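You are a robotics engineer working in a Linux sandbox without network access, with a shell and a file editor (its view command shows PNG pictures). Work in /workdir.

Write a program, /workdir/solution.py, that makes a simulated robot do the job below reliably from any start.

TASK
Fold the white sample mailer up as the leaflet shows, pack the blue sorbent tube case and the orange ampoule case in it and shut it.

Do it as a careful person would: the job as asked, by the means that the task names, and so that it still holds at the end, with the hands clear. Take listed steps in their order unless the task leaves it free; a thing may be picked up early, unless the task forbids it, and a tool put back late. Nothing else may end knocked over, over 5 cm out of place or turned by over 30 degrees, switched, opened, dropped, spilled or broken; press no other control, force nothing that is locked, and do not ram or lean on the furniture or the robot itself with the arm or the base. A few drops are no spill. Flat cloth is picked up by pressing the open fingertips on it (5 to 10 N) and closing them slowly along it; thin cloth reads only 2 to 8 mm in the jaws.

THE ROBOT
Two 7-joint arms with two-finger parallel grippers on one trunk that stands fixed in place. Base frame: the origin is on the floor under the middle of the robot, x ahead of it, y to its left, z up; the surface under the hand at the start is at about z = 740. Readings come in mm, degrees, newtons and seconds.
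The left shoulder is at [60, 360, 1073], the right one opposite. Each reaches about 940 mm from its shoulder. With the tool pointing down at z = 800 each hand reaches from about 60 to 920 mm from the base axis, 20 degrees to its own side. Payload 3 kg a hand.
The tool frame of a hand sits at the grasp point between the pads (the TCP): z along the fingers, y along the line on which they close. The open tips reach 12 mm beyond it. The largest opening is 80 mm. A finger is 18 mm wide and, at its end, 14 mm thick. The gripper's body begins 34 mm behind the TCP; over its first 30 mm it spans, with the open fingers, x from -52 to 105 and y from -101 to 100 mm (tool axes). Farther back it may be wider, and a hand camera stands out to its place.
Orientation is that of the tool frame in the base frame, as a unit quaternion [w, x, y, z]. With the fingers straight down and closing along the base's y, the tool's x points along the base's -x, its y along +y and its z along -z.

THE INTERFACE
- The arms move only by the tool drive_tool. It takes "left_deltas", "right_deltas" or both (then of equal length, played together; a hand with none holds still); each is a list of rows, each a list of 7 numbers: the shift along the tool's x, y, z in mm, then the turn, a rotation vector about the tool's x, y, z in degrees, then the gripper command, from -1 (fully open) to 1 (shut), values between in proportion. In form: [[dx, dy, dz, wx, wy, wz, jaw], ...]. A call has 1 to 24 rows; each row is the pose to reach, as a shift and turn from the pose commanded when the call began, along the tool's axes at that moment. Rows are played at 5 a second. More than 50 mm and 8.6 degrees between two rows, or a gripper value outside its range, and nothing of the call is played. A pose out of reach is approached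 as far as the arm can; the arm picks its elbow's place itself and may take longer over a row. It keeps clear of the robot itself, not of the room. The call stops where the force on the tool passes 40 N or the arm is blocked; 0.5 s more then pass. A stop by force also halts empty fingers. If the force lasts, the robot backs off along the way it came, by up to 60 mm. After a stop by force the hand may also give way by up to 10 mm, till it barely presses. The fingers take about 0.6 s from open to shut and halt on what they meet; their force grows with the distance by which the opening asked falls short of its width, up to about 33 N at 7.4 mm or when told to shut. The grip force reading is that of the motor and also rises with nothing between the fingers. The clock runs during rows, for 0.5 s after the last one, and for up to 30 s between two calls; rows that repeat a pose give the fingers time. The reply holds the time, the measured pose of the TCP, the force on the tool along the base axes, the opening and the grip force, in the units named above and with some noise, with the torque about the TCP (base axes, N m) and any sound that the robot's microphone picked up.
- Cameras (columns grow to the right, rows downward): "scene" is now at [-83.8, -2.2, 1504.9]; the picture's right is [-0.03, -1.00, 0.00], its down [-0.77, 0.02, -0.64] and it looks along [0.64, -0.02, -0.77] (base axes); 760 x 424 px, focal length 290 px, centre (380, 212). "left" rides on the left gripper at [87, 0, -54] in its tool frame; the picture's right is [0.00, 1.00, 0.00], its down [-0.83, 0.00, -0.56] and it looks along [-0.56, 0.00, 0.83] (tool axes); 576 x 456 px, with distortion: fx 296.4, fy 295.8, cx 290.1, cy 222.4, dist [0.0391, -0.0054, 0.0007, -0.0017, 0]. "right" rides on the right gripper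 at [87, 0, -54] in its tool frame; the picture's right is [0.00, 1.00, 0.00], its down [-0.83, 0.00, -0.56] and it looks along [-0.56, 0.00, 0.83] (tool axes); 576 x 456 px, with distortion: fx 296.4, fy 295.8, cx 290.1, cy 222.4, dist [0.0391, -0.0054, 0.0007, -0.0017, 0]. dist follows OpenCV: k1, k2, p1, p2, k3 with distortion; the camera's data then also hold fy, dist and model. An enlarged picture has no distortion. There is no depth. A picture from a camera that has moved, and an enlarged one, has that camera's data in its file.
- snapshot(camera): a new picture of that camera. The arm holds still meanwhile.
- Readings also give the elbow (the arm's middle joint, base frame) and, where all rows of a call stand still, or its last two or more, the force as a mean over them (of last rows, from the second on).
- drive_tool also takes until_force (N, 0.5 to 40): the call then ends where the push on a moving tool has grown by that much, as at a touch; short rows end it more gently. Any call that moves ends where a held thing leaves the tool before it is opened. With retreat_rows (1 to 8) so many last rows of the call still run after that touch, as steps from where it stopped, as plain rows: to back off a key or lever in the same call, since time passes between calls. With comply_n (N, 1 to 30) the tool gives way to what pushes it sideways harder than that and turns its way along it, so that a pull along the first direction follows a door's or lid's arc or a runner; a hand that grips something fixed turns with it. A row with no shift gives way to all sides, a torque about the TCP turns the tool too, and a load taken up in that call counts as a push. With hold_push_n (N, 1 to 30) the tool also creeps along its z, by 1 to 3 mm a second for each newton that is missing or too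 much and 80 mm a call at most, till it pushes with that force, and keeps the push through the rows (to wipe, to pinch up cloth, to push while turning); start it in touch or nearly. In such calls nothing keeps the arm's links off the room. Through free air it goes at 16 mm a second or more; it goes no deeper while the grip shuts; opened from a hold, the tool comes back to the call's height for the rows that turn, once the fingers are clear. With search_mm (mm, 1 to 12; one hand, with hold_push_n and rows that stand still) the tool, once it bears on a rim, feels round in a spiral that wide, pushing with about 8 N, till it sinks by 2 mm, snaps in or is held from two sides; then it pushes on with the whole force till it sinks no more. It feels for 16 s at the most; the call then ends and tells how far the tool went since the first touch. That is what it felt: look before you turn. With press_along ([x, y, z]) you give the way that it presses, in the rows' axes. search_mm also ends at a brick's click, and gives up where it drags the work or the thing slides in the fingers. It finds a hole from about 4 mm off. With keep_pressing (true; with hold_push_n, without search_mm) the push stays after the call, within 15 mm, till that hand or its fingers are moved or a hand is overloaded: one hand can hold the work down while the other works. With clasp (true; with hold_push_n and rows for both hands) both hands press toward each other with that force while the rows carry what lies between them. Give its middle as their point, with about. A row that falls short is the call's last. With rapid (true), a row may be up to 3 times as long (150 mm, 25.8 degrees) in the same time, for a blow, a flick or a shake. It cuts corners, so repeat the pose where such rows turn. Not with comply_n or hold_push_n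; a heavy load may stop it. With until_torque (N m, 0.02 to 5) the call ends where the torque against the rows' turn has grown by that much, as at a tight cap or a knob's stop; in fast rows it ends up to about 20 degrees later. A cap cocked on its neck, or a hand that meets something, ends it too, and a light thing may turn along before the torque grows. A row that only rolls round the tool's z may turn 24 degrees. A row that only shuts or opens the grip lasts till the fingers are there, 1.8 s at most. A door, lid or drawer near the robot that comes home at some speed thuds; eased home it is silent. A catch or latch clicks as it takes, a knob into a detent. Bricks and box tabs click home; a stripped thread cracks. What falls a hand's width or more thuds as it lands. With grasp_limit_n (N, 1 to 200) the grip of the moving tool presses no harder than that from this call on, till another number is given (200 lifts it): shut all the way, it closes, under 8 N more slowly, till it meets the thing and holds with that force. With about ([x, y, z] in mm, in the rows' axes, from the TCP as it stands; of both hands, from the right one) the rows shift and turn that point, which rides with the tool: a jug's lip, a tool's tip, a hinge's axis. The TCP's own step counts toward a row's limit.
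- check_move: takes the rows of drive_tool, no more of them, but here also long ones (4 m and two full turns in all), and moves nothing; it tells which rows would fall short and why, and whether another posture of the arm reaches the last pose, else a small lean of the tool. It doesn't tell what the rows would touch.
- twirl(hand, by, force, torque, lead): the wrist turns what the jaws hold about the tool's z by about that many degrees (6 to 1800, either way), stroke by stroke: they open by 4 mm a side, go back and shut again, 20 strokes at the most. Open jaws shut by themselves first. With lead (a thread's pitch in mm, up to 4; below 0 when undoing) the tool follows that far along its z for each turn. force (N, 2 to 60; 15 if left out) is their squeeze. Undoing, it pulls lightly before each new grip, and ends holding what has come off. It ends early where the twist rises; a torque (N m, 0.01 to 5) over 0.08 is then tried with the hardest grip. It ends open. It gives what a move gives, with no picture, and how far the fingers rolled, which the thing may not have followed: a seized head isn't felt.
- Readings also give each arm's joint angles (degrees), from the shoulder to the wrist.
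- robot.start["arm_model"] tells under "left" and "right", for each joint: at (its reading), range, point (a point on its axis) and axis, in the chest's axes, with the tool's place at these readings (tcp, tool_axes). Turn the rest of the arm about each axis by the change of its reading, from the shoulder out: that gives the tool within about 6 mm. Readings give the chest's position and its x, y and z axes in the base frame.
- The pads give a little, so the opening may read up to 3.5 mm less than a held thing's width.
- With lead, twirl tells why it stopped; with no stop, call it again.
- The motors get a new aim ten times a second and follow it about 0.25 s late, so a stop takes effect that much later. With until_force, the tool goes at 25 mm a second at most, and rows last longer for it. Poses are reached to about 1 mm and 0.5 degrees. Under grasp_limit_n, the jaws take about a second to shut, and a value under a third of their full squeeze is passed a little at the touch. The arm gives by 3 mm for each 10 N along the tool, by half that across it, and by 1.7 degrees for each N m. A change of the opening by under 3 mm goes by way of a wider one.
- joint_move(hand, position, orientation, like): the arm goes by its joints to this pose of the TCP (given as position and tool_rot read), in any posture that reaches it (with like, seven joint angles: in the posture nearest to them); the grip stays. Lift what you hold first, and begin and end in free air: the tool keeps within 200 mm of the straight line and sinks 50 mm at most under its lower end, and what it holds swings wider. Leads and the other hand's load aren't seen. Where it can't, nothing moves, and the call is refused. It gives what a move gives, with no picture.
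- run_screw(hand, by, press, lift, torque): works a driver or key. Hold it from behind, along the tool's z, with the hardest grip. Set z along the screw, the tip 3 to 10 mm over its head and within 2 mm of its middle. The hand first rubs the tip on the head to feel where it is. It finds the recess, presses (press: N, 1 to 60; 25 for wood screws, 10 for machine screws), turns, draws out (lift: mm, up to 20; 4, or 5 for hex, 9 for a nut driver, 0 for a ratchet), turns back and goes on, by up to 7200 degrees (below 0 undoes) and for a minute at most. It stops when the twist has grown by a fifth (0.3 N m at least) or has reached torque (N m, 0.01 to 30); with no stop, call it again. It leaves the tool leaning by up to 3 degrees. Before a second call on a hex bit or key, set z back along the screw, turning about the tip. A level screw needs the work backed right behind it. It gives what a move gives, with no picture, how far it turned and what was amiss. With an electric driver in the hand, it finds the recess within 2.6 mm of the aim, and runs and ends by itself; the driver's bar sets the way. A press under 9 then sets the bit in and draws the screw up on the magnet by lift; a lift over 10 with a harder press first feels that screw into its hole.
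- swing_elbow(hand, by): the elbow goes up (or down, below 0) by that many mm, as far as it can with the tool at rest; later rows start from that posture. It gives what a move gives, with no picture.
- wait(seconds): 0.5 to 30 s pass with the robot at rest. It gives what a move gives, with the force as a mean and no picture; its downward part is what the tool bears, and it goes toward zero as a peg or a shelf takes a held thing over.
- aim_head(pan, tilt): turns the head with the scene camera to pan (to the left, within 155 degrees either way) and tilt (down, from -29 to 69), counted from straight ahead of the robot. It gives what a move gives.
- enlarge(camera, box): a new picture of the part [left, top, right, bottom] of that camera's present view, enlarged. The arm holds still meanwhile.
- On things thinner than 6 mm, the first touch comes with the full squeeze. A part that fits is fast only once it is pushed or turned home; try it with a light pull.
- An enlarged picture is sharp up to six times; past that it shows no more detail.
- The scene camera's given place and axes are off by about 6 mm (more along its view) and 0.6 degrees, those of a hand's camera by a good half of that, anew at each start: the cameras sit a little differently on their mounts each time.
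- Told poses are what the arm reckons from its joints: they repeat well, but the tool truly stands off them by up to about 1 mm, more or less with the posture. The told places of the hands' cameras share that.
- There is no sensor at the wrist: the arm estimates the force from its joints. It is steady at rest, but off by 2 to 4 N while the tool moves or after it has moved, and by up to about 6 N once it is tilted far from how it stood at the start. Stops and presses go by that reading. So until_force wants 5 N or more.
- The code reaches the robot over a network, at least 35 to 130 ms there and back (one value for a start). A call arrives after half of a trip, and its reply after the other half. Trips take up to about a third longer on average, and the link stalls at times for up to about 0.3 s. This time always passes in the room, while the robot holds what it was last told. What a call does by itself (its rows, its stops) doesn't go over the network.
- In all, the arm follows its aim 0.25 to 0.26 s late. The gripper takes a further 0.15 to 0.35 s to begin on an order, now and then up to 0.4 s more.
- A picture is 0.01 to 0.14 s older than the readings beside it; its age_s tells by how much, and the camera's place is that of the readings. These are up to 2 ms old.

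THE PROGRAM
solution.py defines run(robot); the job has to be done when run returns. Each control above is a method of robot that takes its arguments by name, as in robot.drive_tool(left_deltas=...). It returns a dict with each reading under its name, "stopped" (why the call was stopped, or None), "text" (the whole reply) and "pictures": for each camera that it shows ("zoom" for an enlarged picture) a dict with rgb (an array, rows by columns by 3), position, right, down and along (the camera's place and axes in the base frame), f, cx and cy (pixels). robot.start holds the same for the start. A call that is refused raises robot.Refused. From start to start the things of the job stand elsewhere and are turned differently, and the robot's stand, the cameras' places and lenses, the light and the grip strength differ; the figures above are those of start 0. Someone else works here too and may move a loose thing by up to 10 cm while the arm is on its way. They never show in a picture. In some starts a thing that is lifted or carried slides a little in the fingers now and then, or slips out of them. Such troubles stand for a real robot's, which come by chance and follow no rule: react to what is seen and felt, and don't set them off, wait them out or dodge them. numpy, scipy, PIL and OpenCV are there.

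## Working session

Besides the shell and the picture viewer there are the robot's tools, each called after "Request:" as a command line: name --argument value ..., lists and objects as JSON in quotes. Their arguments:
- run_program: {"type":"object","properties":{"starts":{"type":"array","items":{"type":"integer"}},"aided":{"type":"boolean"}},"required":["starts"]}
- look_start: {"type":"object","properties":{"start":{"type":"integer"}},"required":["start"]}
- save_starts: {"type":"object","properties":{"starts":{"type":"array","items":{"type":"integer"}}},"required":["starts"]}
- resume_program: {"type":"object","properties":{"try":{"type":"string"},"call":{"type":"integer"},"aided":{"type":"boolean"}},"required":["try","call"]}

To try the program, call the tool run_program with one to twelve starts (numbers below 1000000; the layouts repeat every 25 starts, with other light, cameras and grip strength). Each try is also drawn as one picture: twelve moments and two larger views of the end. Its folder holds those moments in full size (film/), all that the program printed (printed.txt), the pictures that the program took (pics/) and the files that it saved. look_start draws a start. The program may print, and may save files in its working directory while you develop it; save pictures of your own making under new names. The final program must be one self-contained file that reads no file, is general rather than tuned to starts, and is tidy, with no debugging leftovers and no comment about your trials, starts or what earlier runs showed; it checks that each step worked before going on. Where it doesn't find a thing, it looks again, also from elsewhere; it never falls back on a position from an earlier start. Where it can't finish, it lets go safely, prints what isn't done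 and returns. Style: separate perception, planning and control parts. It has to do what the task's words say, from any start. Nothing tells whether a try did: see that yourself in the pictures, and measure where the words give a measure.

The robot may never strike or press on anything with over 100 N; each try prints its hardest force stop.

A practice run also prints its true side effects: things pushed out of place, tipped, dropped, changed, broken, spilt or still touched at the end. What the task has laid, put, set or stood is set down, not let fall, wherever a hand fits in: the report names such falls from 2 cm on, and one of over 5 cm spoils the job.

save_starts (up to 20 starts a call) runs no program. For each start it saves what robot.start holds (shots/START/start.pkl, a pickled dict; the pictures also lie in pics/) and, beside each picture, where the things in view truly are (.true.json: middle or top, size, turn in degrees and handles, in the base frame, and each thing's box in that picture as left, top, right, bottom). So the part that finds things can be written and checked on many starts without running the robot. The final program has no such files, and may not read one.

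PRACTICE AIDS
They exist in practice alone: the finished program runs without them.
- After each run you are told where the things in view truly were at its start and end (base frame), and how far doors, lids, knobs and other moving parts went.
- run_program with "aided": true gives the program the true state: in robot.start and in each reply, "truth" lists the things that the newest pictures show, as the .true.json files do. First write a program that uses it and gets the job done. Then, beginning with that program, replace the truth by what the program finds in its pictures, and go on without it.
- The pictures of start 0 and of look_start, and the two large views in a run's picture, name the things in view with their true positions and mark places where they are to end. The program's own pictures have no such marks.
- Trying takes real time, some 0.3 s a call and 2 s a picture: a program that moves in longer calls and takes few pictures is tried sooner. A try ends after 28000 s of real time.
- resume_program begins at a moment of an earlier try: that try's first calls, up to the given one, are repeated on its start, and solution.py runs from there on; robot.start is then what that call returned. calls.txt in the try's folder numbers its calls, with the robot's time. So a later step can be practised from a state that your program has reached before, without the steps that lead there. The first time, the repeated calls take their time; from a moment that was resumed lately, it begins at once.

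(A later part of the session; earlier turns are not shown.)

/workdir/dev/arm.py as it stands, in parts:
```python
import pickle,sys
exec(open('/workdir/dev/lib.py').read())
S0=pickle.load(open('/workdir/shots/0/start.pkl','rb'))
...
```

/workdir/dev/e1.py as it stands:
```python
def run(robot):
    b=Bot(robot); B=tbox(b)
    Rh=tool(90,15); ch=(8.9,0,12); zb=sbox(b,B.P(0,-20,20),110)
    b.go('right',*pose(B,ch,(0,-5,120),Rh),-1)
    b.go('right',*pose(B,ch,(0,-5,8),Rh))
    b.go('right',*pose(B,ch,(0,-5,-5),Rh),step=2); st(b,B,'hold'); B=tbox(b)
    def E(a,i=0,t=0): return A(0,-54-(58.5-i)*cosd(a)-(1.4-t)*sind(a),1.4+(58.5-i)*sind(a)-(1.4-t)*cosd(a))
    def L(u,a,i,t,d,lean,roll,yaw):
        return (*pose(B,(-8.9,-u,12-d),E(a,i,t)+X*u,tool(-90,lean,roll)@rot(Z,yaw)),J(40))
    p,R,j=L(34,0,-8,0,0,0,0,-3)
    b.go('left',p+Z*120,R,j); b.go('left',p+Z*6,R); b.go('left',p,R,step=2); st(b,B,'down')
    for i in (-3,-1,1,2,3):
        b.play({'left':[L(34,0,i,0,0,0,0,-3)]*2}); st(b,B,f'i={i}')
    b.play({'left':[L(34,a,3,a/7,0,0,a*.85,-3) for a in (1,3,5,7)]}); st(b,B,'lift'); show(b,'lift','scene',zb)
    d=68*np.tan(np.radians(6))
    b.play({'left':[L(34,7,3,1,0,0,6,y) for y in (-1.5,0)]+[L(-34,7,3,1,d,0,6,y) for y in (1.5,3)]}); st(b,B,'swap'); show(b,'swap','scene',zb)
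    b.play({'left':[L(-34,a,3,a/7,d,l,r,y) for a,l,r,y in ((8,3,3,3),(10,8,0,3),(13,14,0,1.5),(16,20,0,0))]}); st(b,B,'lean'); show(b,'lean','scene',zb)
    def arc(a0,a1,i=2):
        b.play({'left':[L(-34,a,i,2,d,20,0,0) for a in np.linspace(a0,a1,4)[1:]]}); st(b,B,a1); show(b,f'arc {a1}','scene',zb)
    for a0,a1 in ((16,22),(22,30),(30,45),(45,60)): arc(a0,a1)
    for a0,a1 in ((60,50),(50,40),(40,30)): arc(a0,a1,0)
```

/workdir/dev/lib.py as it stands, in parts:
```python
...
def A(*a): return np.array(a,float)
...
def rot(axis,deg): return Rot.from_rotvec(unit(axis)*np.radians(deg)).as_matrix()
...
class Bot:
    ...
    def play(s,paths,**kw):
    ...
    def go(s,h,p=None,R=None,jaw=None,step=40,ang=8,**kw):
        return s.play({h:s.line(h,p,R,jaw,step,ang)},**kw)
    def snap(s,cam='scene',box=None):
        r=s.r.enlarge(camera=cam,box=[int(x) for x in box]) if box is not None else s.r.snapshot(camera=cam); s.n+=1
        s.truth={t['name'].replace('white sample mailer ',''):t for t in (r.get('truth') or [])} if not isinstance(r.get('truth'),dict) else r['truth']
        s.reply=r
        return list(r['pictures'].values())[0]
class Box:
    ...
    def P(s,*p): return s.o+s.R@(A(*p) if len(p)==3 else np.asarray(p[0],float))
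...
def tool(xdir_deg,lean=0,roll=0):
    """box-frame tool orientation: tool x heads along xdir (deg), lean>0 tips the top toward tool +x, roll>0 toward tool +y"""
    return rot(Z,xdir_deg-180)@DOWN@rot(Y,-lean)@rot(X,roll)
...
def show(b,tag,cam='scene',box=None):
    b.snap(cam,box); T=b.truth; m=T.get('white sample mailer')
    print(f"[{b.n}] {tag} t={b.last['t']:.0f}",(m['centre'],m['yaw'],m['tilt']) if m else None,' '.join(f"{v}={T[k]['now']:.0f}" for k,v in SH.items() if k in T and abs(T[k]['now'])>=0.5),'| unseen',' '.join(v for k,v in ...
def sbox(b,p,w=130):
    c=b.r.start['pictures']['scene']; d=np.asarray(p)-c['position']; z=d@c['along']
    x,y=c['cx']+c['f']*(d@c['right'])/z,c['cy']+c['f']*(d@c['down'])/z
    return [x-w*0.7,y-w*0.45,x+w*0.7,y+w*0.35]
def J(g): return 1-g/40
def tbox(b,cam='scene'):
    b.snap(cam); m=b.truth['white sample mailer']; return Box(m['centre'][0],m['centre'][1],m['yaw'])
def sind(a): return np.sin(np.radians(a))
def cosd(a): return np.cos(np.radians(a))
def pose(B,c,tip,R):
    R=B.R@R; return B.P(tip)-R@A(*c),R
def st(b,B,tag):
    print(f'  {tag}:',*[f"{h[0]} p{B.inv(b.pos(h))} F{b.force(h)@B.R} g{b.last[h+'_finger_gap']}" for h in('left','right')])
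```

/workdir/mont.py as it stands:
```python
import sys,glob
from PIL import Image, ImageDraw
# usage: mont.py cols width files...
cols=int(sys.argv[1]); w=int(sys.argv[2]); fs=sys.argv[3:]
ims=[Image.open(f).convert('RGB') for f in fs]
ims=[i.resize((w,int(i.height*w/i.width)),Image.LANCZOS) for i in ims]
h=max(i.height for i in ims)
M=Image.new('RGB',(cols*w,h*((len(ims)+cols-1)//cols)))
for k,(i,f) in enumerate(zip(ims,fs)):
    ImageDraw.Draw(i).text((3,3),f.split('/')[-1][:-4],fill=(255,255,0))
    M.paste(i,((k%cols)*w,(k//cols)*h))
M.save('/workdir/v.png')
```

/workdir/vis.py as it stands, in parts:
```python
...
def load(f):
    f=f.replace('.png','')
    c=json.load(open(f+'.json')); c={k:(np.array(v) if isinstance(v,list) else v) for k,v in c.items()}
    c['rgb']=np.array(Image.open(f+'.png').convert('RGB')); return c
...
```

Request:
run_program --starts '[10]' --aided true

```text
start 10: the program ran to its end; ended at 30 s after 33 calls; force stops 0; side effects: sample mailer is still touched; sample mailer front is still touched; picture: runs/021_start10/film.png
truly, at the start (base frame, mm): white sample mailer middle [654.0, -156.0, 741.0], turned 167.0 degrees; blue sorbent tube case middle [716.0, 184.0, 752.0], turned 71.0 degrees; white sample mailer inside top [653.0, -160.0, 743.0], turned 167.0 degrees; orange ampoule case middle [796.0, 157.0, 752.0], turned 71.0 degrees; white sample mailer back wall middle [635.0, -238.0, 741.0], turned to -0.0 degrees (shut 90.0, open 0.0); white sample mailer right back ear middle [525.0, -211.0, 741.0], turned to 0.0 degrees (shut 90.0, open 0.0); white sample mailer lid middle [617.0, -318.0, 741.0], turned to -0.0 degrees (shut 90.0, open 0.0); white sample mailer right lid wing middle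 [516.0, -295.0, 741.0], turned to 0.0 degrees (shut 90.0, open 0.0); white sample mailer right outer wall middle [534.0, -129.0, 741.0], turned to -0.0 degrees (shut 90.0, open 0.0); white sample mailer right wall top middle [502.0, -122.0, 741.0], turned to 0.0 degrees (shut 90.0, open 0.0); white sample mailer left back ear middle [746.0, -261.0, 741.0], turned to 0.0 degrees (shut 90.0, open 0.0); white sample mailer right inner wall middle [470.0, -114.0, 741.0], turned to 0.0 degrees (shut 90.0, open 0.0); white sample mailer front wall middle [672.0, -75.0, 741.0], turned to 0.0 degrees (shut 90.0, open 0.0); white sample mailer tuck flap middle [600.0, -394.0, 741.0], turned to -0.0 degrees (shut 90.0, open 0.0); white sample mailer left lid wing middle [718.0, -341.0, 741.0], turned to 0.0 degrees (shut 90.0, open 0.0); white sample mailer right front ear middle [561.0, -51.0, 741.0], turned to -0.0 degrees (shut 90.0, open 0.0)
truly, at the end (base frame, mm): white sample mailer middle [655.0, -158.0, 741.0], turned 167.0 degrees; blue sorbent tube case middle [716.0, 184.0, 752.0], turned 71.0 degrees; white sample mailer inside top [654.0, -162.0, 743.0], turned 167.0 degrees; orange ampoule case middle [796.0, 157.0, 752.0], turned 71.0 degrees; white sample mailer front wall middle [672.0, -81.0, 756.0], turned to 30.1 degrees (shut 90.0, open 0.0); white sample mailer back wall middle [636.0, -240.0, 741.0], turned to 0.0 degrees (shut 90.0, open 0.0); white sample mailer right front ear middle [562.0, -56.0, 756.0], turned to 0.0 degrees (shut 90.0, open 0.0); white sample mailer left front ear middle [783.0, -108.0, 756.0], turned to 0.0 degrees (shut 90.0, open 0.0); white sample mailer left outer wall middle [774.0, -186.0, 742.0], turned to 0.2 degrees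 (shut 90.0, open 0.0); white sample mailer right outer wall middle [535.0, -130.0, 742.0], turned to 0.0 degrees (shut 90.0, open 0.0); white sample mailer left back ear middle [747.0, -264.0, 742.0], turned to 0.0 degrees (shut 90.0, open 0.0); white sample mailer right back ear middle [525.0, -213.0, 742.0], turned to 0.0 degrees (shut 90.0, open 0.0); white sample mailer left wall top middle [806.0, -193.0, 742.0], turned to -0.0 degrees (shut 90.0, open 0.0); white sample mailer right wall top middle [503.0, -123.0, 742.0], turned to -0.0 degrees (shut 90.0, open 0.0); white sample mailer lid middle [617.0, -319.0, 742.0], turned to 0.0 degrees (shut 90.0, open 0.0); white sample mailer left inner wall middle [838.0, -201.0, 742.0], turned to -0.0 degrees (shut 90.0, open 0.0)
truly, parts that move: white sample mailer back wall turns from 90 (shut) to 0 (open) degrees: -0 at the start, -0 to -0 on the way, 0 at the end; white sample mailer right back ear turns from 90 (shut) to 0 (open) degrees: 0 at the start, 0 to 0 on the way, 0 at the end; white sample mailer lid turns from 90 (shut) to 0 (open) degrees: -0 at the start, -0 to -0 on the way, 0 at the end; white sample mailer right lid wing turns from 90 (shut) to 0 (open) degrees: 0 at the start, 0 to 0 on the way, 0 at the end; white sample mailer right outer wall turns from 90 (shut) to 0 (open) degrees: -0 at the start, -0 to -0 on the way, 0 at the end; white sample mailer right wall top turns from 90 (shut) to 0 (open) degrees: 0 at the start, 0 to 0 on the way, -0 at the end; white sample mailer left back ear turns from 90 (shut) to 0 (open) degrees: 0 at the start, 0 to 0 on the way, 0 at the end; white sample mailer right inner wall turns from 90 (shut) to 0 (open) degrees: 0 at the start, 0 to 0 on the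 way, 0 at the end
old: l p[ 125.6 -305.4  336.4] F[-0.2 -0.4  0.1] g80.2 r p[ -0.5 -11.   16. ] F[ 4.6  2.8 13.4] g79.8
  down: l p[   0.7 -130.5   12.9] F[-1.1 -1.8  0.1] g39.9 r p[ -0.7 -11.1  16. ] F[ 5.4  2.9 13.3] g79.8
  i=-3: l p[   0.5 -126.    12.4] F[-1.3 -0.5 -0.3] g39.9 r p[ -0.8 -11.2  16. ] F[ 2.9  2.  12.6] g79.8
  i=-1: l p[   0.8 -123.5   12.1] F[-0.6 -1.3  0.2] g39.9 r p[ -0.8 -11.2  16. ] F[ 2.6  1.9 12.9] g79.8
  i=1: l p[   0.7 -123.1   12.1] F[ 1.4 -4.2  0.1] g40.3 r p[ -0.8 -11.2  16. ] F[ 2.8  2.2 13. ] g79.8
  i=2: l p[   0.7 -122.9   12.3] F[ 1.9 -5.8  0.4] g40.3 r p[ -0.8 -11.2  16. ] F[ 3.   2.2 13.6] g79.8
  i=3: l p[   0.6 -122.8   12.3] F[ 0.8 -7.9  0.4] g40.3 r p[ -0.8 -11.2  16. ] F[ 2.7  2.3 14.1] g80.2
  lift: l p[   0.2 -121.4   15.4] F[-1.8 -5.6 -1.8] g39.9 r p[ -1.3 -10.5  15.8] F[ 3.1  1.8 13. ] g80.2
[15] lift t=18 ([654.0, -157.0, 741.0], 167.0, 0) F=6 | unseen T ri lw rw
  swap: l p[  -1.3 -121.6   15.9] F[-0.6 -5.4 -0.4] g39.9 r p[ -1.3 -10.4  15.8] F[ 2.3  3.3 12.7] g80.2
[17] swap t=20 ([654.0, -157.0, 741.0], 167.0, 0) F=6 | unseen T ri lw rw
  lean: l p[  -0.4 -119.5   18.7] F[-4.  -7.3 -3.6] g40.3 r p[-1.7 -9.5 15.8] F[ 2.4  4.8 11.6] g80.2
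[19] lean t=21 ([655.0, -158.0, 741.0], 167.0, 0) F=14 | unseen T ri lw rw
  22: l p[  -0.3 -118.4   23.5] F[-2.6 -6.2 -4. ] g40.3 r p[-1.7 -9.5 15.8] F[ 2.4  3.6 12.4] g80.2
[21] arc 22 t=22 ([655.0, -158.0, 741.0], 167.0, 0) F=20 | unseen T ri lw rw
  30: l p[  -0.2 -115.2   30.9] F[-3.  -8.4 -1.6] g40.3 r p[-1.7 -9.5 15.8] F[ 2.3  3.2 12.5] g80.2
[23] arc 30 t=24 ([655.0, -158.0, 741.0], 167.0, 0) F=27 | unseen T ri lw rw
  45: l p[  -0.4 -105.8   44.7] F[ 0.1 -9.3  0.4] g39.9 r p[-1.7 -9.5 15.8] F[ 2.2  2.8 12.6] g80.2
[25] arc 45 t=25 ([655.0, -158.0, 741.0], 167.0, 0) F=44 | unseen T ri lw rw
  60: l p[ -0.3 -93.8  53.9] F[-1.4 -6.4  1.1] g39.9 r p[-1.7 -9.5 15.8] F[ 1.5  3.2 12.8] g80.2
[27] arc 60 t=26 ([655.0, -158.0, 741.0], 167.0, 0) F=59 | unseen T ri lw rw
  50: l p[   0.2 -100.9   48.4] F[-0.7 -2.7 -1. ] g39.9 r p[-1.7 -9.5 15.8] F[ 1.6  3.7 13.5] g80.2
[29] arc 50 t=27 ([655.0, -158.0, 741.0], 167.0, 0) F=50 | unseen T ri lw rw
  40: l p[   0.6 -108.7   40.7] F[-0.7 -1.2 -0.7] g39.9 r p[-1.7 -9.5 15.8] F[ 1.8  3.4 13.1] g80.2
[31] arc 40 t=28 ([655.0, -158.0, 741.0], 167.0, 0) F=40 | unseen T ri lw rw
  30: l p[   0.4 -114.1   32.6] F[-0.6 -0.8  0.4] g39.9 r p[-1.7 -9.5 15.8] F[ 1.3  3.7 13.2] g80.2
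[33] arc 30 t=30 ([655.0, -158.0, 741.0], 167.0, 0) F=30 | unseen T ri lw rw
```

```bash
cd /workdir; head -12 $(ls -d runs/* | tail -1)/printed.txt
```

```text
  hold: l p[ 125.6 -305.4  336.4] F[-0.2 -0.4  0.1] g80.2 r p[ -0.5 -11.   16. ] F[ 4.6  2.8 13.4] g79.8
  down: l p[   0.7 -130.5   12.9] F[-1.1 -1.8  0.1] g39.9 r p[ -0.7 -11.1  16. ] F[ 5.4  2.9 13.3] g79.8
  i=-3: l p[   0.5 -126.    12.4] F[-1.3 -0.5 -0.3] g39.9 r p[ -0.8 -11.2  16. ] F[ 2.9  2.  12.6] g79.8
  i=-1: l p[   0.8 -123.5   12.1] F[-0.6 -1.3  0.2] g39.9 r p[ -0.8 -11.2  16. ] F[ 2.6  1.9 12.9] g79.8
  i=1: l p[   0.7 -123.1   12.1] F[ 1.4 -4.2  0.1] g40.3 r p[ -0.8 -11.2  16. ] F[ 2.8  2.2 13. ] g79.8
  i=2: l p[   0.7 -122.9   12.3] F[ 1.9 -5.8  0.4] g40.3 r p[ -0.8 -11.2  16. ] F[ 3.   2.2 13.6] g79.8
  i=3: l p[   0.6 -122.8   12.3] F[ 0.8 -7.9  0.4] g40.3 r p[ -0.8 -11.2  16. ] F[ 2.7  2.3 14.1] g80.2
  lift: l p[   0.2 -121.4   15.4] F[-1.8 -5.6 -1.8] g39.9 r p[ -1.3 -10.5  15.8] F[ 3.1  1.8 13. ] g80.2
[15] lift t=18 ([654.0, -157.0, 741.0], 167.0, 0) F=6 | unseen T ri lw rw
  swap: l p[  -1.3 -121.6   15.9] F[-0.6 -5.4 -0.4] g39.9 r p[ -1.3 -10.4  15.8] F[ 2.3  3.3 12.7] g80.2
[17] swap t=20 ([654.0, -157.0, 741.0], 167.0, 0) F=6 | unseen T ri lw rw
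  lean: l p[  -0.4 -119.5   18.7] F[-4.  -7.3 -3.6] g40.3 r p[-1.7 -9.5 15.8] F[ 2.4  4.8 11.6] g80.2
```

```bash
cd /workdir; python3 - <<'E'
s=open('dev/e1.py').read()
s=s[:s.index("    def arc(")]
s=s.replace("; show(b,'lift','scene',zb)","").replace("; show(b,'swap','scene',zb)","").replace("; show(b,'lean','scene',zb)","").replace("; st(b,B,f'i={i}')","")
s+='''    b.play({'left':[L(-34,a,2,2,d,20,0,0) for a in np.linspace(16,60,9)[1:]]})
    def C(a,t=0): return L(0,a,8,t,0,20,0,0)
    def arc(a0,a1,t=0):
        b.play({'left':[C(a,t) for a in np.linspace(a0,a1,int(abs(a1-a0)/8)+2)[1:]]})
    def free(a,back):
        arc(a,back); b.go('left',b.p['left']-B.R@Y*15); show(b,f'free after {a}','scene',zb)
    free(60,25)
    b.go('right',b.p['right']+Z*15); b.go('right',*pose(B,ch,(0,25,8),tool(90,22))); b.go('right',*pose(B,ch,(0,25,-6),tool(90,22)),step=2); B=tbox(b)
    a0=25
    for a,w,back in ((90,0,35),(90,8,35),(110,0,50),(130,0,60),(130,8,60),(140,0,70)):
        b.go('left',*C(a0)[:2]); arc(a0,a,2); st(b,B,a); show(b,f'at {a}','scene',zb)
        if w: robot.wait(seconds=w)
        free(a,back); a0=back
    for k in range(2): robot.wait(seconds=30); show(b,'later','scene',zb)
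'''
open('dev/e1.py','w').write(s)
s=open('dev/lib.py').read()
s=s.replace("f\"{v}={T[k]['now']:.0f}\"","f\"{v}={T[k]['now']:.1f}\"")
open('dev/lib.py','w').write(s)
E
cat dev/lib.py dev/e1.py > solution.py
```

```text
(no output)
```

Request:
run_program --starts '[10]' --aided true

```text
start 10: the program ran to its end; ended at 149 s after 66 calls; force stops 0; side effects: sample mailer is still touched; picture: runs/022_start10/film.png
truly, at the start (base frame, mm): white sample mailer middle [654.0, -156.0, 741.0], turned 167.0 degrees; blue sorbent tube case middle [716.0, 184.0, 752.0], turned 71.0 degrees; white sample mailer inside top [653.0, -160.0, 743.0], turned 167.0 degrees; orange ampoule case middle [796.0, 157.0, 752.0], turned 71.0 degrees; white sample mailer back wall middle [635.0, -238.0, 741.0], turned to -0.0 degrees (shut 90.0, open 0.0); white sample mailer right back ear middle [525.0, -211.0, 741.0], turned to 0.0 degrees (shut 90.0, open 0.0); white sample mailer lid middle [617.0, -318.0, 741.0], turned to -0.0 degrees (shut 90.0, open 0.0); white sample mailer right lid wing middle [516.0, -295.0, 741.0], turned to 0.0 degrees (shut 90.0, open 0.0); white sample mailer right outer wall middle [534.0, -129.0, 741.0], turned to -0.0 degrees (shut 90.0, open 0.0); white sample mailer right wall top middle [502.0, -122.0, 741.0], turned to 0.0 degrees (shut 90.0, open 0.0); white sample mailer left back ear middle [746.0, -261.0, 741.0], turned to 0.0 degrees (shut 90.0, open 0.0); white sample mailer right inner wall middle [470.0, -114.0, 741.0], turned to 0.0 degrees (shut 90.0, open 0.0); white sample mailer front wall middle [672.0, -75.0, 741.0], turned to 0.0 degrees (shut 90.0, open 0.0); white sample mailer tuck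 flap middle [600.0, -394.0, 741.0], turned to -0.0 degrees (shut 90.0, open 0.0); white sample mailer left lid wing middle [718.0, -341.0, 741.0], turned to 0.0 degrees (shut 90.0, open 0.0); white sample mailer right front ear middle [561.0, -51.0, 741.0], turned to -0.0 degrees (shut 90.0, open 0.0)
truly, at the end (base frame, mm): white sample mailer middle [656.0, -159.0, 741.0], turned 167.0 degrees; blue sorbent tube case middle [716.0, 184.0, 752.0], turned 71.0 degrees; white sample mailer inside top [655.0, -163.0, 743.0], turned 167.0 degrees; orange ampoule case middle [796.0, 157.0, 752.0], turned 71.0 degrees; white sample mailer front wall middle [670.0, -101.0, 770.0], turned to 77.8 degrees (shut 90.0, open 0.0); white sample mailer back wall middle [637.0, -241.0, 741.0], turned to 0.0 degrees (shut 90.0, open 0.0); white sample mailer right front ear middle [559.0, -75.0, 769.0], turned to -0.0 degrees (shut 90.0, open 0.0); white sample mailer right outer wall middle [536.0, -132.0, 742.0], turned to 0.0 degrees (shut 90.0, open 0.0); white sample mailer left front ear middle [780.0, -127.0, 769.0], turned to -0.1 degrees (shut 90.0, open 0.0); white sample mailer left outer wall middle [776.0, -187.0, 742.0], turned to 0.0 degrees (shut 90.0, open 0.0); white sample mailer right back ear middle [527.0, -214.0, 742.0], turned to 0.0 degrees (shut 90.0, open 0.0); white sample mailer left back ear middle [748.0, -265.0, 742.0], turned to 0.0 degrees (shut 90.0, open 0.0); white sample mailer lid middle [619.0, -321.0, 742.0], turned to -0.0 degrees (shut 90.0, open 0.0); white sample mailer right wall top middle [504.0, -124.0, 742.0], turned to -0.0 degrees (shut 90.0, open 0.0); white sample mailer left wall top middle [808.0, -195.0, 742.0], turned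 to -0.0 degrees (shut 90.0, open 0.0); white sample mailer right lid wing middle [518.0, -298.0, 742.0], turned to 0.0 degrees (shut 90.0, open 0.0)
truly, parts that move: white sample mailer back wall turns from 90 (shut) to 0 (open) degrees: -0 at the start, -0 to -0 on the way, 0 at the end; white sample mailer right back ear turns from 90 (shut) to 0 (open) degrees: 0 at the start, 0 to 0 on the way, 0 at the end; white sample mailer lid turns from 90 (shut) to 0 (open) degrees: -0 at the start, -0 to -0 on the way, -0 at the end; white sample mailer right lid wing turns from 90 (shut) to 0 (open) degrees: 0 at the start, 0 to 0 on the way, 0 at the end; white sample mailer right outer wall turns from 90 (shut) to 0 (open) degrees: -0 at the start, -0 to -0 on the way, 0 at the end; white sample mailer right wall top turns from 90 (shut) to 0 (open) degrees: 0 at the start, 0 to 0 on the way, -0 at the end; white sample mailer left back ear turns from 90 (shut) to 0 (open) degrees: 0 at the start, 0 to 0 on the way, 0 at the end; white sample mailer right inner wall turns from 90 (shut) to 0 (open) degrees: 0 at the start, 0 to 0 on the way, -0 at the end
  hold: l p[ 125.6 -305.4  336.4] F[-0.2 -0.4  0.1] g80.2 r p[ -0.5 -11.   16. ] F[ 4.6  2.8 13.4] g79.8
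  down: l p[   0.7 -130.5   12.9] F[-1.1 -1.8  0.1] g39.9 r p[ -0.7 -11.1  16. ] F[ 5.4  2.9 13.3] g79.8
  lift: l p[   0.2 -121.4   15.4] F[-1.8 -5.6 -1.8] g39.9 r p[ -1.3 -10.5  15.8] F[ 3.1  1.8 13. ] g80.2
  swap: l p[  -1.3 -121.5   15.8] F[-0.5 -5.   2.2] g39.9 r p[ -1.4 -10.3  15.8] F[ 3.3  4.1 13.5] g80.2
  lean: l p[   0.  -119.2   18.5] F[-2.2 -8.  -3. ] g40.3 r p[-1.8 -9.4 15.8] F[ 2.1  4.  12.1] g79.8
[20] free after 60 t=26 ([655.0, -159.0, 741.0], 167.0, 0) F=27.2 | unseen T ri lw rw
  90: l p[ -0.2 -67.2  59.6] F[-1.9 -4.4 -0.3] g39.9 r p[-0.2 18.4 16.3] F[ 5.3  3.9 18.7] g80.2
[27] at 90 t=34 ([655.0, -159.0, 741.0], 167.0, 0) F=89.8 | unseen T li ri lw
[30] free after 90 t=37 ([655.0, -159.0, 741.0], 167.0, 0) F=43.3 | unseen T li ri lw
  90: l p[ -0.3 -67.1  59.9] F[-1.8 -4.5 -1.1] g39.9 r p[-0.4 18.4 16.3] F[ 3.1  4.  18.7] g80.2
[33] at 90 t=40 ([655.0, -159.0, 741.0], 167.0, 0) F=89.9 | unseen T li ri lw
[36] free after 90 t=51 ([655.0, -159.0, 741.0], 167.0, 0) F=51.6 | unseen T li ri lw
  110: l p[ -0.2 -49.4  57.2] F[-1.7 -4.4  0.9] g39.9 r p[-0.9 18.5 16.5] F[ 2.3  3.9 18.1] g80.2
[39] at 110 t=55 ([655.0, -159.0, 741.0], 167.0, 0) F=110.6 | unseen T li ri lw
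[42] free after 110 t=58 ([655.0, -159.0, 741.0], 167.0, 0) F=56.1 | unseen T li ri lw
  130: l p[ -0.3 -34.   49.1] F[-2.4 -4.4  1.2] g39.9 r p[-1.  18.5 16.5] F[ 3.7  3.2 17.5] g80.2
[45] at 130 t=62 ([655.0, -159.0, 741.0], 167.0, 0) F=130.4 | unseen T li ri lw
[48] free after 130 t=66 ([655.0, -159.0, 741.0], 167.0, 0) F=65.3 | unseen T li ri lw
  130: l p[ -0.3 -33.9  49.2] F[ 1.1 -4.4  1.5] g39.9 r p[-1.1 18.4 16.5] F[ 3.2  2.9 18. ] g80.2
[51] at 130 t=69 ([655.0, -159.0, 741.0], 167.0, 0) F=130.5 | unseen T li ri lw
[54] free after 130 t=81 ([655.0, -159.0, 741.0], 167.0, 0) F=77.0 | unseen T li ri lw
  140: l p[ -1.7 -30.9  48. ] F[  3.3 -11.5  10. ] g40.3 r p[-1.5 19.  16.3] F[ 0.7  3.6 14.8] g80.2
[57] at 140 t=84 ([656.0, -160.0, 741.0], 167.0, 0) F=133.8 | unseen T li ri lw
[60] free after 140 t=88 ([656.0, -160.0, 741.0], 167.0, 0) F=77.9 | unseen T li ri lw
[61] later t=88 ([656.0, -159.0, 741.0], 167.0, 0) F=77.8 | unseen T li ri lw
[62] later t=88 ([656.0, -159.0, 741.0], 167.0, 0) F=77.8 | unseen T li ri lw
```

```bash
cd /workdir; python3 - <<'E'
s=open('dev/lib.py').read()
s=s.replace("c=b.r.start['pictures']['scene'];","c=b.snap('scene');")
open('dev/lib.py','w').write(s)
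E
cat > dev/e1.py <<'E'
def run(robot):
    b=Bot(robot); B=tbox(b); zb=sbox(b,B.P(0,-20,20),110)
    def E(a,i=0,t=0): return A(0,-54-(58.5-i)*cosd(a)-(1.4-t)*sind(a),1.4+(58.5-i)*sind(a)-(1.4-t)*cosd(a))
    def L(u,a,i,t,d,lean,roll,yaw):
        return (*pose(B,(-8.9,-u,12-d),E(a,i,t)+X*u,tool(-90,lean,roll)@rot(Z,yaw)),J(40))
    def C(a,t=0): return L(0,a,8,t,0,20,0,0)
    def arc(a0,a1,t=0):
        b.play({'left':[C(a,t) for a in np.linspace(a0,a1,int(abs(a1-a0)/8)+2)[1:]]})
    def free(a,back):
        arc(a,back); b.go('left',b.p['left']-B.R@Y*15); show(b,f'free after {a}','scene',zb)
    a0=70
    for a,w,back in ((133,10,70),(133,30,70),(133,60,70),(133,120,70)):
        b.go('left',*C(a0)[:2]); arc(a0,a,2); st(b,B,a); show(b,f'at {a}','scene',zb)
        while w>0: robot.wait(seconds=min(w,30)); w-=30
        free(a,back); a0=back
E
cat dev/lib.py dev/e1.py > solution.py
```

```text
(no output)
```

Request:
resume_program --try "022_start10" --call 59 --aided true

```text
start 10: the program ran to its end; ended at 334 s after 34 calls; force stops 1, the hardest at 40 N; side effects: sample mailer is still touched; picture: runs/023_start10/film.png
truly, at the start (base frame, mm): white sample mailer middle [654.0, -156.0, 741.0], turned 167.0 degrees; blue sorbent tube case middle [716.0, 184.0, 752.0], turned 71.0 degrees; white sample mailer inside top [653.0, -160.0, 743.0], turned 167.0 degrees; orange ampoule case middle [796.0, 157.0, 752.0], turned 71.0 degrees; white sample mailer back wall middle [635.0, -238.0, 741.0], turned to -0.0 degrees (shut 90.0, open 0.0); white sample mailer right back ear middle [525.0, -211.0, 741.0], turned to 0.0 degrees (shut 90.0, open 0.0); white sample mailer lid middle [617.0, -318.0, 741.0], turned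 to -0.0 degrees (shut 90.0, open 0.0); white sample mailer right lid wing middle [516.0, -295.0, 741.0], turned to 0.0 degrees (shut 90.0, open 0.0); white sample mailer right outer wall middle [534.0, -129.0, 741.0], turned to -0.0 degrees (shut 90.0, open 0.0); white sample mailer right wall top middle [502.0, -122.0, 741.0], turned to 0.0 degrees (shut 90.0, open 0.0); white sample mailer left back ear middle [746.0, -261.0, 741.0], turned to 0.0 degrees (shut 90.0, open 0.0); white sample mailer right inner wall middle [470.0, -114.0, 741.0], turned to 0.0 degrees (shut 90.0, open 0.0); white sample mailer front wall middle [672.0, -75.0, 741.0], turned to 0.0 degrees (shut 90.0, open 0.0); white sample mailer tuck flap middle [600.0, -394.0, 741.0], turned to -0.0 degrees (shut 90.0, open 0.0); white sample mailer left lid wing middle [718.0, -341.0, 741.0], turned to 0.0 degrees (shut 90.0, open 0.0); white sample mailer right front ear middle [561.0, -51.0, 741.0], turned to -0.0 degrees (shut 90.0, open 0.0)
truly, at the end (base frame, mm): white sample mailer middle [656.0, -165.0, 741.0], turned 167.0 degrees; blue sorbent tube case middle [716.0, 184.0, 752.0], turned 71.0 degrees; white sample mailer inside top [655.0, -169.0, 743.0], turned 167.0 degrees; orange ampoule case middle [796.0, 157.0, 752.0], turned 71.0 degrees; white sample mailer front wall middle [669.0, -107.0, 770.0], turned to 77.9 degrees (shut 90.0, open 0.0); white sample mailer back wall middle [637.0, -247.0, 742.0], turned to 0.0 degrees (shut 90.0, open 0.0); white sample mailer right front ear middle [559.0, -81.0, 769.0], turned to -0.5 degrees (shut 90.0, open 0.0); white sample mailer right outer wall middle [536.0, -138.0, 742.0], turned to 0.0 degrees (shut 90.0, open 0.0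); white sample mailer left outer wall middle [776.0, -193.0, 742.0], turned to 0.0 degrees (shut 90.0, open 0.0); white sample mailer left front ear middle [780.0, -132.0, 769.0], turned to -0.0 degrees (shut 90.0, open 0.0); white sample mailer right back ear middle [527.0, -220.0, 742.0], turned to 0.0 degrees (shut 90.0, open 0.0); white sample mailer left back ear middle [748.0, -271.0, 742.0], turned to 0.0 degrees (shut 90.0, open 0.0); white sample mailer lid middle [619.0, -327.0, 742.0], turned to -0.0 degrees (shut 90.0, open 0.0); white sample mailer right wall top middle [504.0, -130.0, 742.0], turned to -0.1 degrees (shut 90.0, open 0.0); white sample mailer left wall top middle [808.0, -200.0, 742.0], turned to -0.0 degrees (shut 90.0, open 0.0); white sample mailer right lid wing middle [518.0, -304.0, 742.0], turned to 0.0 degrees (shut 90.0, open 0.0)
truly, parts that move: white sample mailer back wall turns from 90 (shut) to 0 (open) degrees: -0 at the start, -0 to -0 on the way, 0 at the end; white sample mailer right back ear turns from 90 (shut) to 0 (open) degrees: 0 at the start, 0 to 0 on the way, 0 at the end; white sample mailer lid turns from 90 (shut) to 0 (open) degrees: -0 at the start, -0 to -0 on the way, -0 at the end; white sample mailer right lid wing turns from 90 (shut) to 0 (open) degrees: 0 at the start, 0 to 0 on the way, 0 at the end; white sample mailer right outer wall turns from 90 (shut) to 0 (open) degrees: -0 at the start, -0 to 0.2 on the way, 0 at the end; white sample mailer right wall top turns from 90 (shut) to 0 (open) degrees: 0 at the start, -0.1 to 0 on the way, -0.1 at the end; white sample mailer left back ear turns from 90 (shut) to 0 (open) degrees: 0 at the start, 0 to 0.1 on the way, 0 at the end; white sample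 mailer right inner wall turns from 90 (shut) to 0 (open) degrees: 0 at the start, 0 to 0 on the way, -0 at the end
   > 4 stopped in row 8 (right hand): the force on the tool passed its limit at 40 N (the readings are from after the stop) (hand on the other arm); the commanded pose is now the measured one
  133: l p[ -1.7 -34.1  46.6] F[-0.7 -1.7  1.8] g39.9 r p[-1.2 18.6 16.8] F[-1.6  1.4  2.7] g80.2
[5] at 133 t=88 ([656.0, -163.0, 741.0], 167.0, 0) F=130.4 rfe=-0.6 | unseen T li ri rw
[8] free after 133 t=102 ([656.0, -163.0, 741.0], 167.0, 0) F=77.9 rfe=-0.6 | unseen T li ri rw
  133: l p[ -0.2 -32.8  48. ] F[ 1.1 -5.6  4.3] g40.3 r p[-1.3 19.1 16.8] F[-2.5  3.9  1.4] g80.2
[11] at 133 t=105 ([656.0, -164.0, 741.0], 167.0, 0) F=130.1 rfe=-0.6 | unseen T li ri rw
[14] free after 133 t=139 ([656.0, -164.0, 741.0], 167.0, 0) F=77.9 rfe=-0.6 | unseen T li ri lw
  133: l p[ -0.4 -32.4  47.7] F[ 0.9 -7.1  4. ] g39.9 r p[-0.9 19.6 16.8] F[-1.   2.5  1.6] g80.2
[17] at 133 t=142 ([656.0, -165.0, 741.0], 167.0, 0) F=129.8 rfe=-0.6 | unseen T li ri lw
[20] free after 133 t=206 ([656.0, -165.0, 741.0], 167.0, 0) F=77.9 rfe=-0.6 | unseen T li ri lw
  133: l p[ -0.3 -32.6  47.2] F[ 3.1 -5.8  5.5] g39.9 r p[-0.9 19.5 16.8] F[-1.1  1.7  0.8] g80.2
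[23] at 133 t=209 ([656.0, -165.0, 741.0], 167.0, 0) F=129.1 rfe=-0.6 | unseen T li ri lw
[26] free after 133 t=334 ([656.0, -165.0, 741.0], 167.0, 0) F=77.9 rfe=-0.5 | unseen T li ri lw
```

```bash
cd /workdir; python3 - <<'E'
import pickle,numpy as np,json
for s in range(25):
    S=pickle.load(open(f'shots/{s}/start.pkl','rb'))
    T={t['name']:t for t in json.load(open(f'shots/{s}/pics/000_scene.true.json'))}
    tr=T.get('grey post tray',{})
    print(s,S['chest position'],S['chest axes'][0],S['left_position'],S['right_position'],tr.get('centre'),tr.get('yaw'),T['white sample mailer']['centre'][2])
E
ls runs/023_start10/film; python3 mont.py 2 760 runs/023_start10/film/0[35].png runs/023_start10/film/*end*.png 2>/dev/null
```

```text
00_0s.png
01_12s.png
02_29s.png
03_40s.png
04_55s.png
05_69s.png
06_85s.png
07_99s.png
08_136s.png
09_203s.png
10_301s.png
11_334s.pngTraceback (most recent call last):
  File "<stdin>", line 4, in <module>
TypeError: string indices must be integers, not 'str'
```

View /workdir/runs/023_start10/film.png

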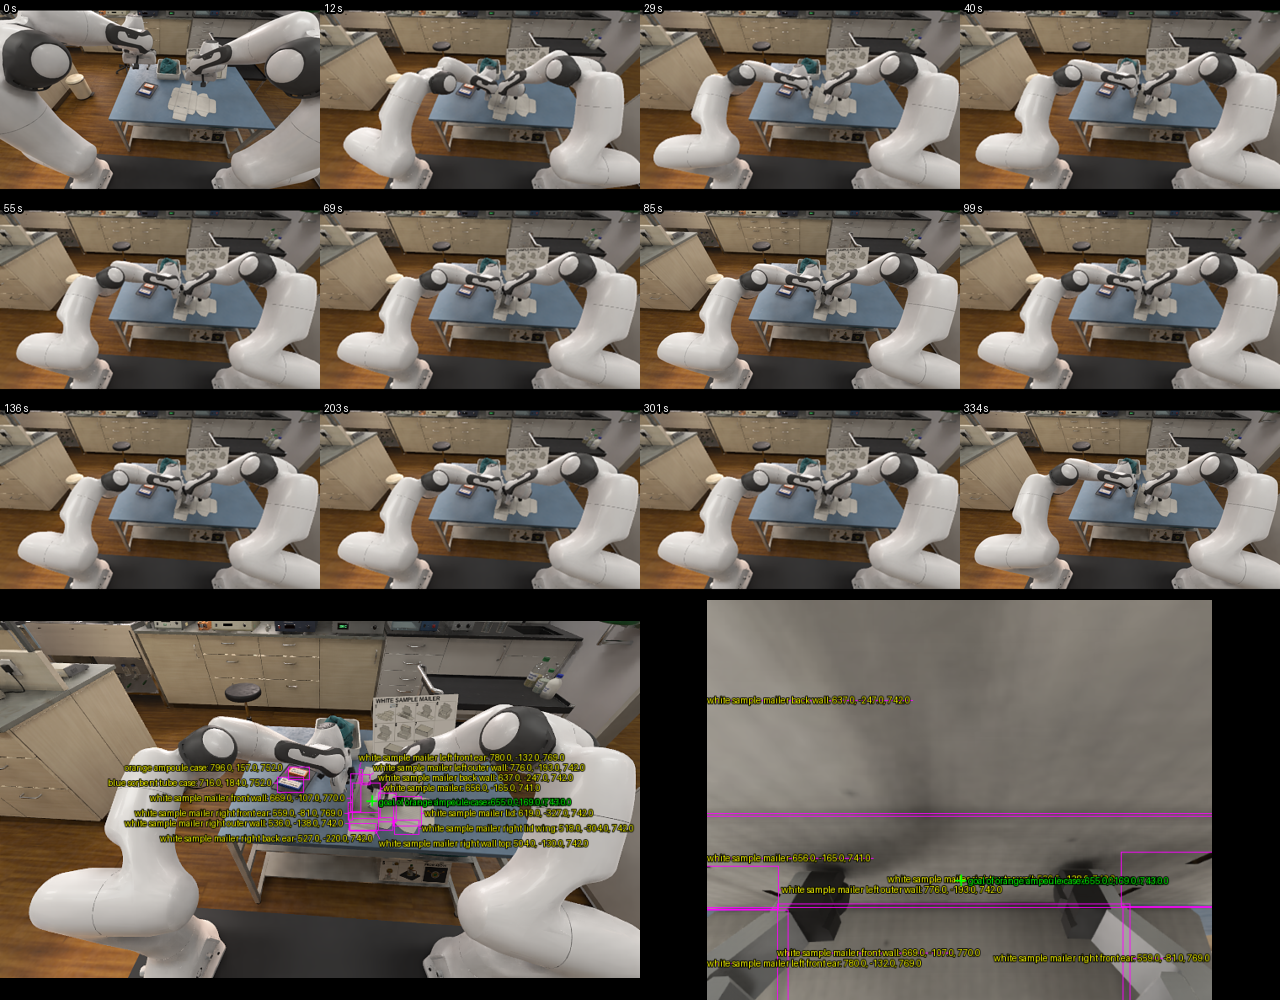

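```bash
cd /workdir; python3 - <<'E'
import pickle,numpy as np,json
for s in range(25):
    S=pickle.load(open(f'shots/{s}/start.pkl','rb'))
    d=json.load(open(f'shots/{s}/pics/000_scene.true.json'))
    L=[v for v in d.values() if isinstance(v,list)][0]
    T={t['name']:t for t in L}
    tr=T.get('grey post tray',{})
    print(s,S['chest position'],S['chest axes'][0],tr.get('centre'),tr.get('yaw'),T['white sample mailer']['centre'][2],[k for k in T if 'mailer' not in k and 'case' not in k and 'tray' not in k])
E
grep -h -o '"age_s.*' runs/023_start10/pics/005_zoom.json | head -2; cat runs/023_start10/pics/005_zoom.json | head -c 900
```

```text
0 [0.0, -0.0, 1072.9] [1.0, 0.0004, 0.0] [617.0, 242.0, 744.0] 52.0 741.0 []
1 [-0.1, -0.1, 1072.9] [1.0, 0.0004, 0.0] None None 741.0 []
2 [-0.0, 0.0, 1073.1] [1.0, 0.0, 0.0] [814.0, 172.0, 744.0] -109.0 741.0 []
3 [0.1, 0.2, 1073.0] [1.0, 0.0004, 0.0] [659.0, 171.0, 744.0] 58.0 741.0 []
4 [-0.1, 0.1, 1072.9] [1.0, 0.0004, 0.0] [736.0, 143.0, 744.0] -60.0 741.0 []
5 [0.0, 0.0, 1073.0] [1.0, 0.0, 0.0] [647.0, 203.0, 744.0] -141.0 741.0 []
6 [0.1, -0.0, 1073.1] [1.0, 0.0004, 0.0] [614.0, 146.0, 744.0] -2.0 741.0 []
7 [-0.0, 0.0, 1073.1] [1.0, 0.0004, 0.0] [812.0, 106.0, 744.0] -101.0 741.0 []
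8 [-0.1, 0.0, 1073.0] [1.0, 0.0, 0.0] [626.0, 123.0, 744.0] -132.0 741.0 []
9 [0.1, 0.1, 1072.8] [1.0, 0.0004, 0.0] [602.0, 108.0, 744.0] -73.0 741.0 []
10 [0.0, -0.0, 1073.1] [1.0, 0.0004, 0.0] None None 741.0 []
11 [-0.0, -0.2, 1073.1] [1.0, 0.0004, 0.0] [575.0, -12.0, 744.0] -43.0 741.0 []
12 [-0.1, -0.1, 1073.1] [1.0, 0.0004, 0.0] [532.0, 117.0, 744.0] 150.0 741.0 []
13 [-0.0, -0.1, 1072.9] [1.0, 0.0004, 0.0] [794.0, 176.0, 744.0] -98.0 741.0 []
14 [0.2, 0.0, 1073.0] [1.0, 0.0004, 0.0] None None 741.0 []
15 [0.1, 0.0, 1073.2] [1.0, 0.0, 0.0] [673.0, 113.0, 744.0] -98.0 741.0 []
16 [-0.1, -0.1, 1073.0] [1.0, 0.0004, 0.0] [646.0, 86.0, 744.0] -83.0 741.0 []
17 [-0.0, -0.0, 1073.0] [1.0, 0.0004, 0.0] [615.0, 252.0, 744.0] -8.0 741.0 []
18 [0.1, 0.0, 1072.9] [1.0, 0.0, 0.0] [720.0, 191.0, 744.0] -34.0 741.0 []
19 [-0.2, 0.1, 1072.9] [1.0, 0.0, 0.0] [632.0, 190.0, 744.0] 166.0 741.0 []
20 [-0.1, -0.1, 1072.9] [1.0, 0.0, 0.0] [676.0, 112.0, 744.0] 48.0 741.0 []
21 [0.0, -0.2, 1073.0] [1.0, 0.0004, 0.0] [769.0, 86.0, 744.0] -114.0 741.0 []
22 [-0.0, 0.1, 1073.1] [1.0, 0.0004, 0.0] [664.0, 109.0, 744.0] 173.0 741.0 []
23 [-0.1, 0.2, 1072.9] [1.0, 0.0004, 0.0] [512.0, 236.0, 744.0] -80.0 741.0 []
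24 [0.0, -0.0, 1072.9] [1.0, 0.0, 0.0] [663.0, 170.0, 744.0] 152.0 741.0 []grep: runs/023_start10/pics/005_zoom.json: No such file or directory
cat: runs/023_start10/pics/005_zoom.json: No such file or directory
```

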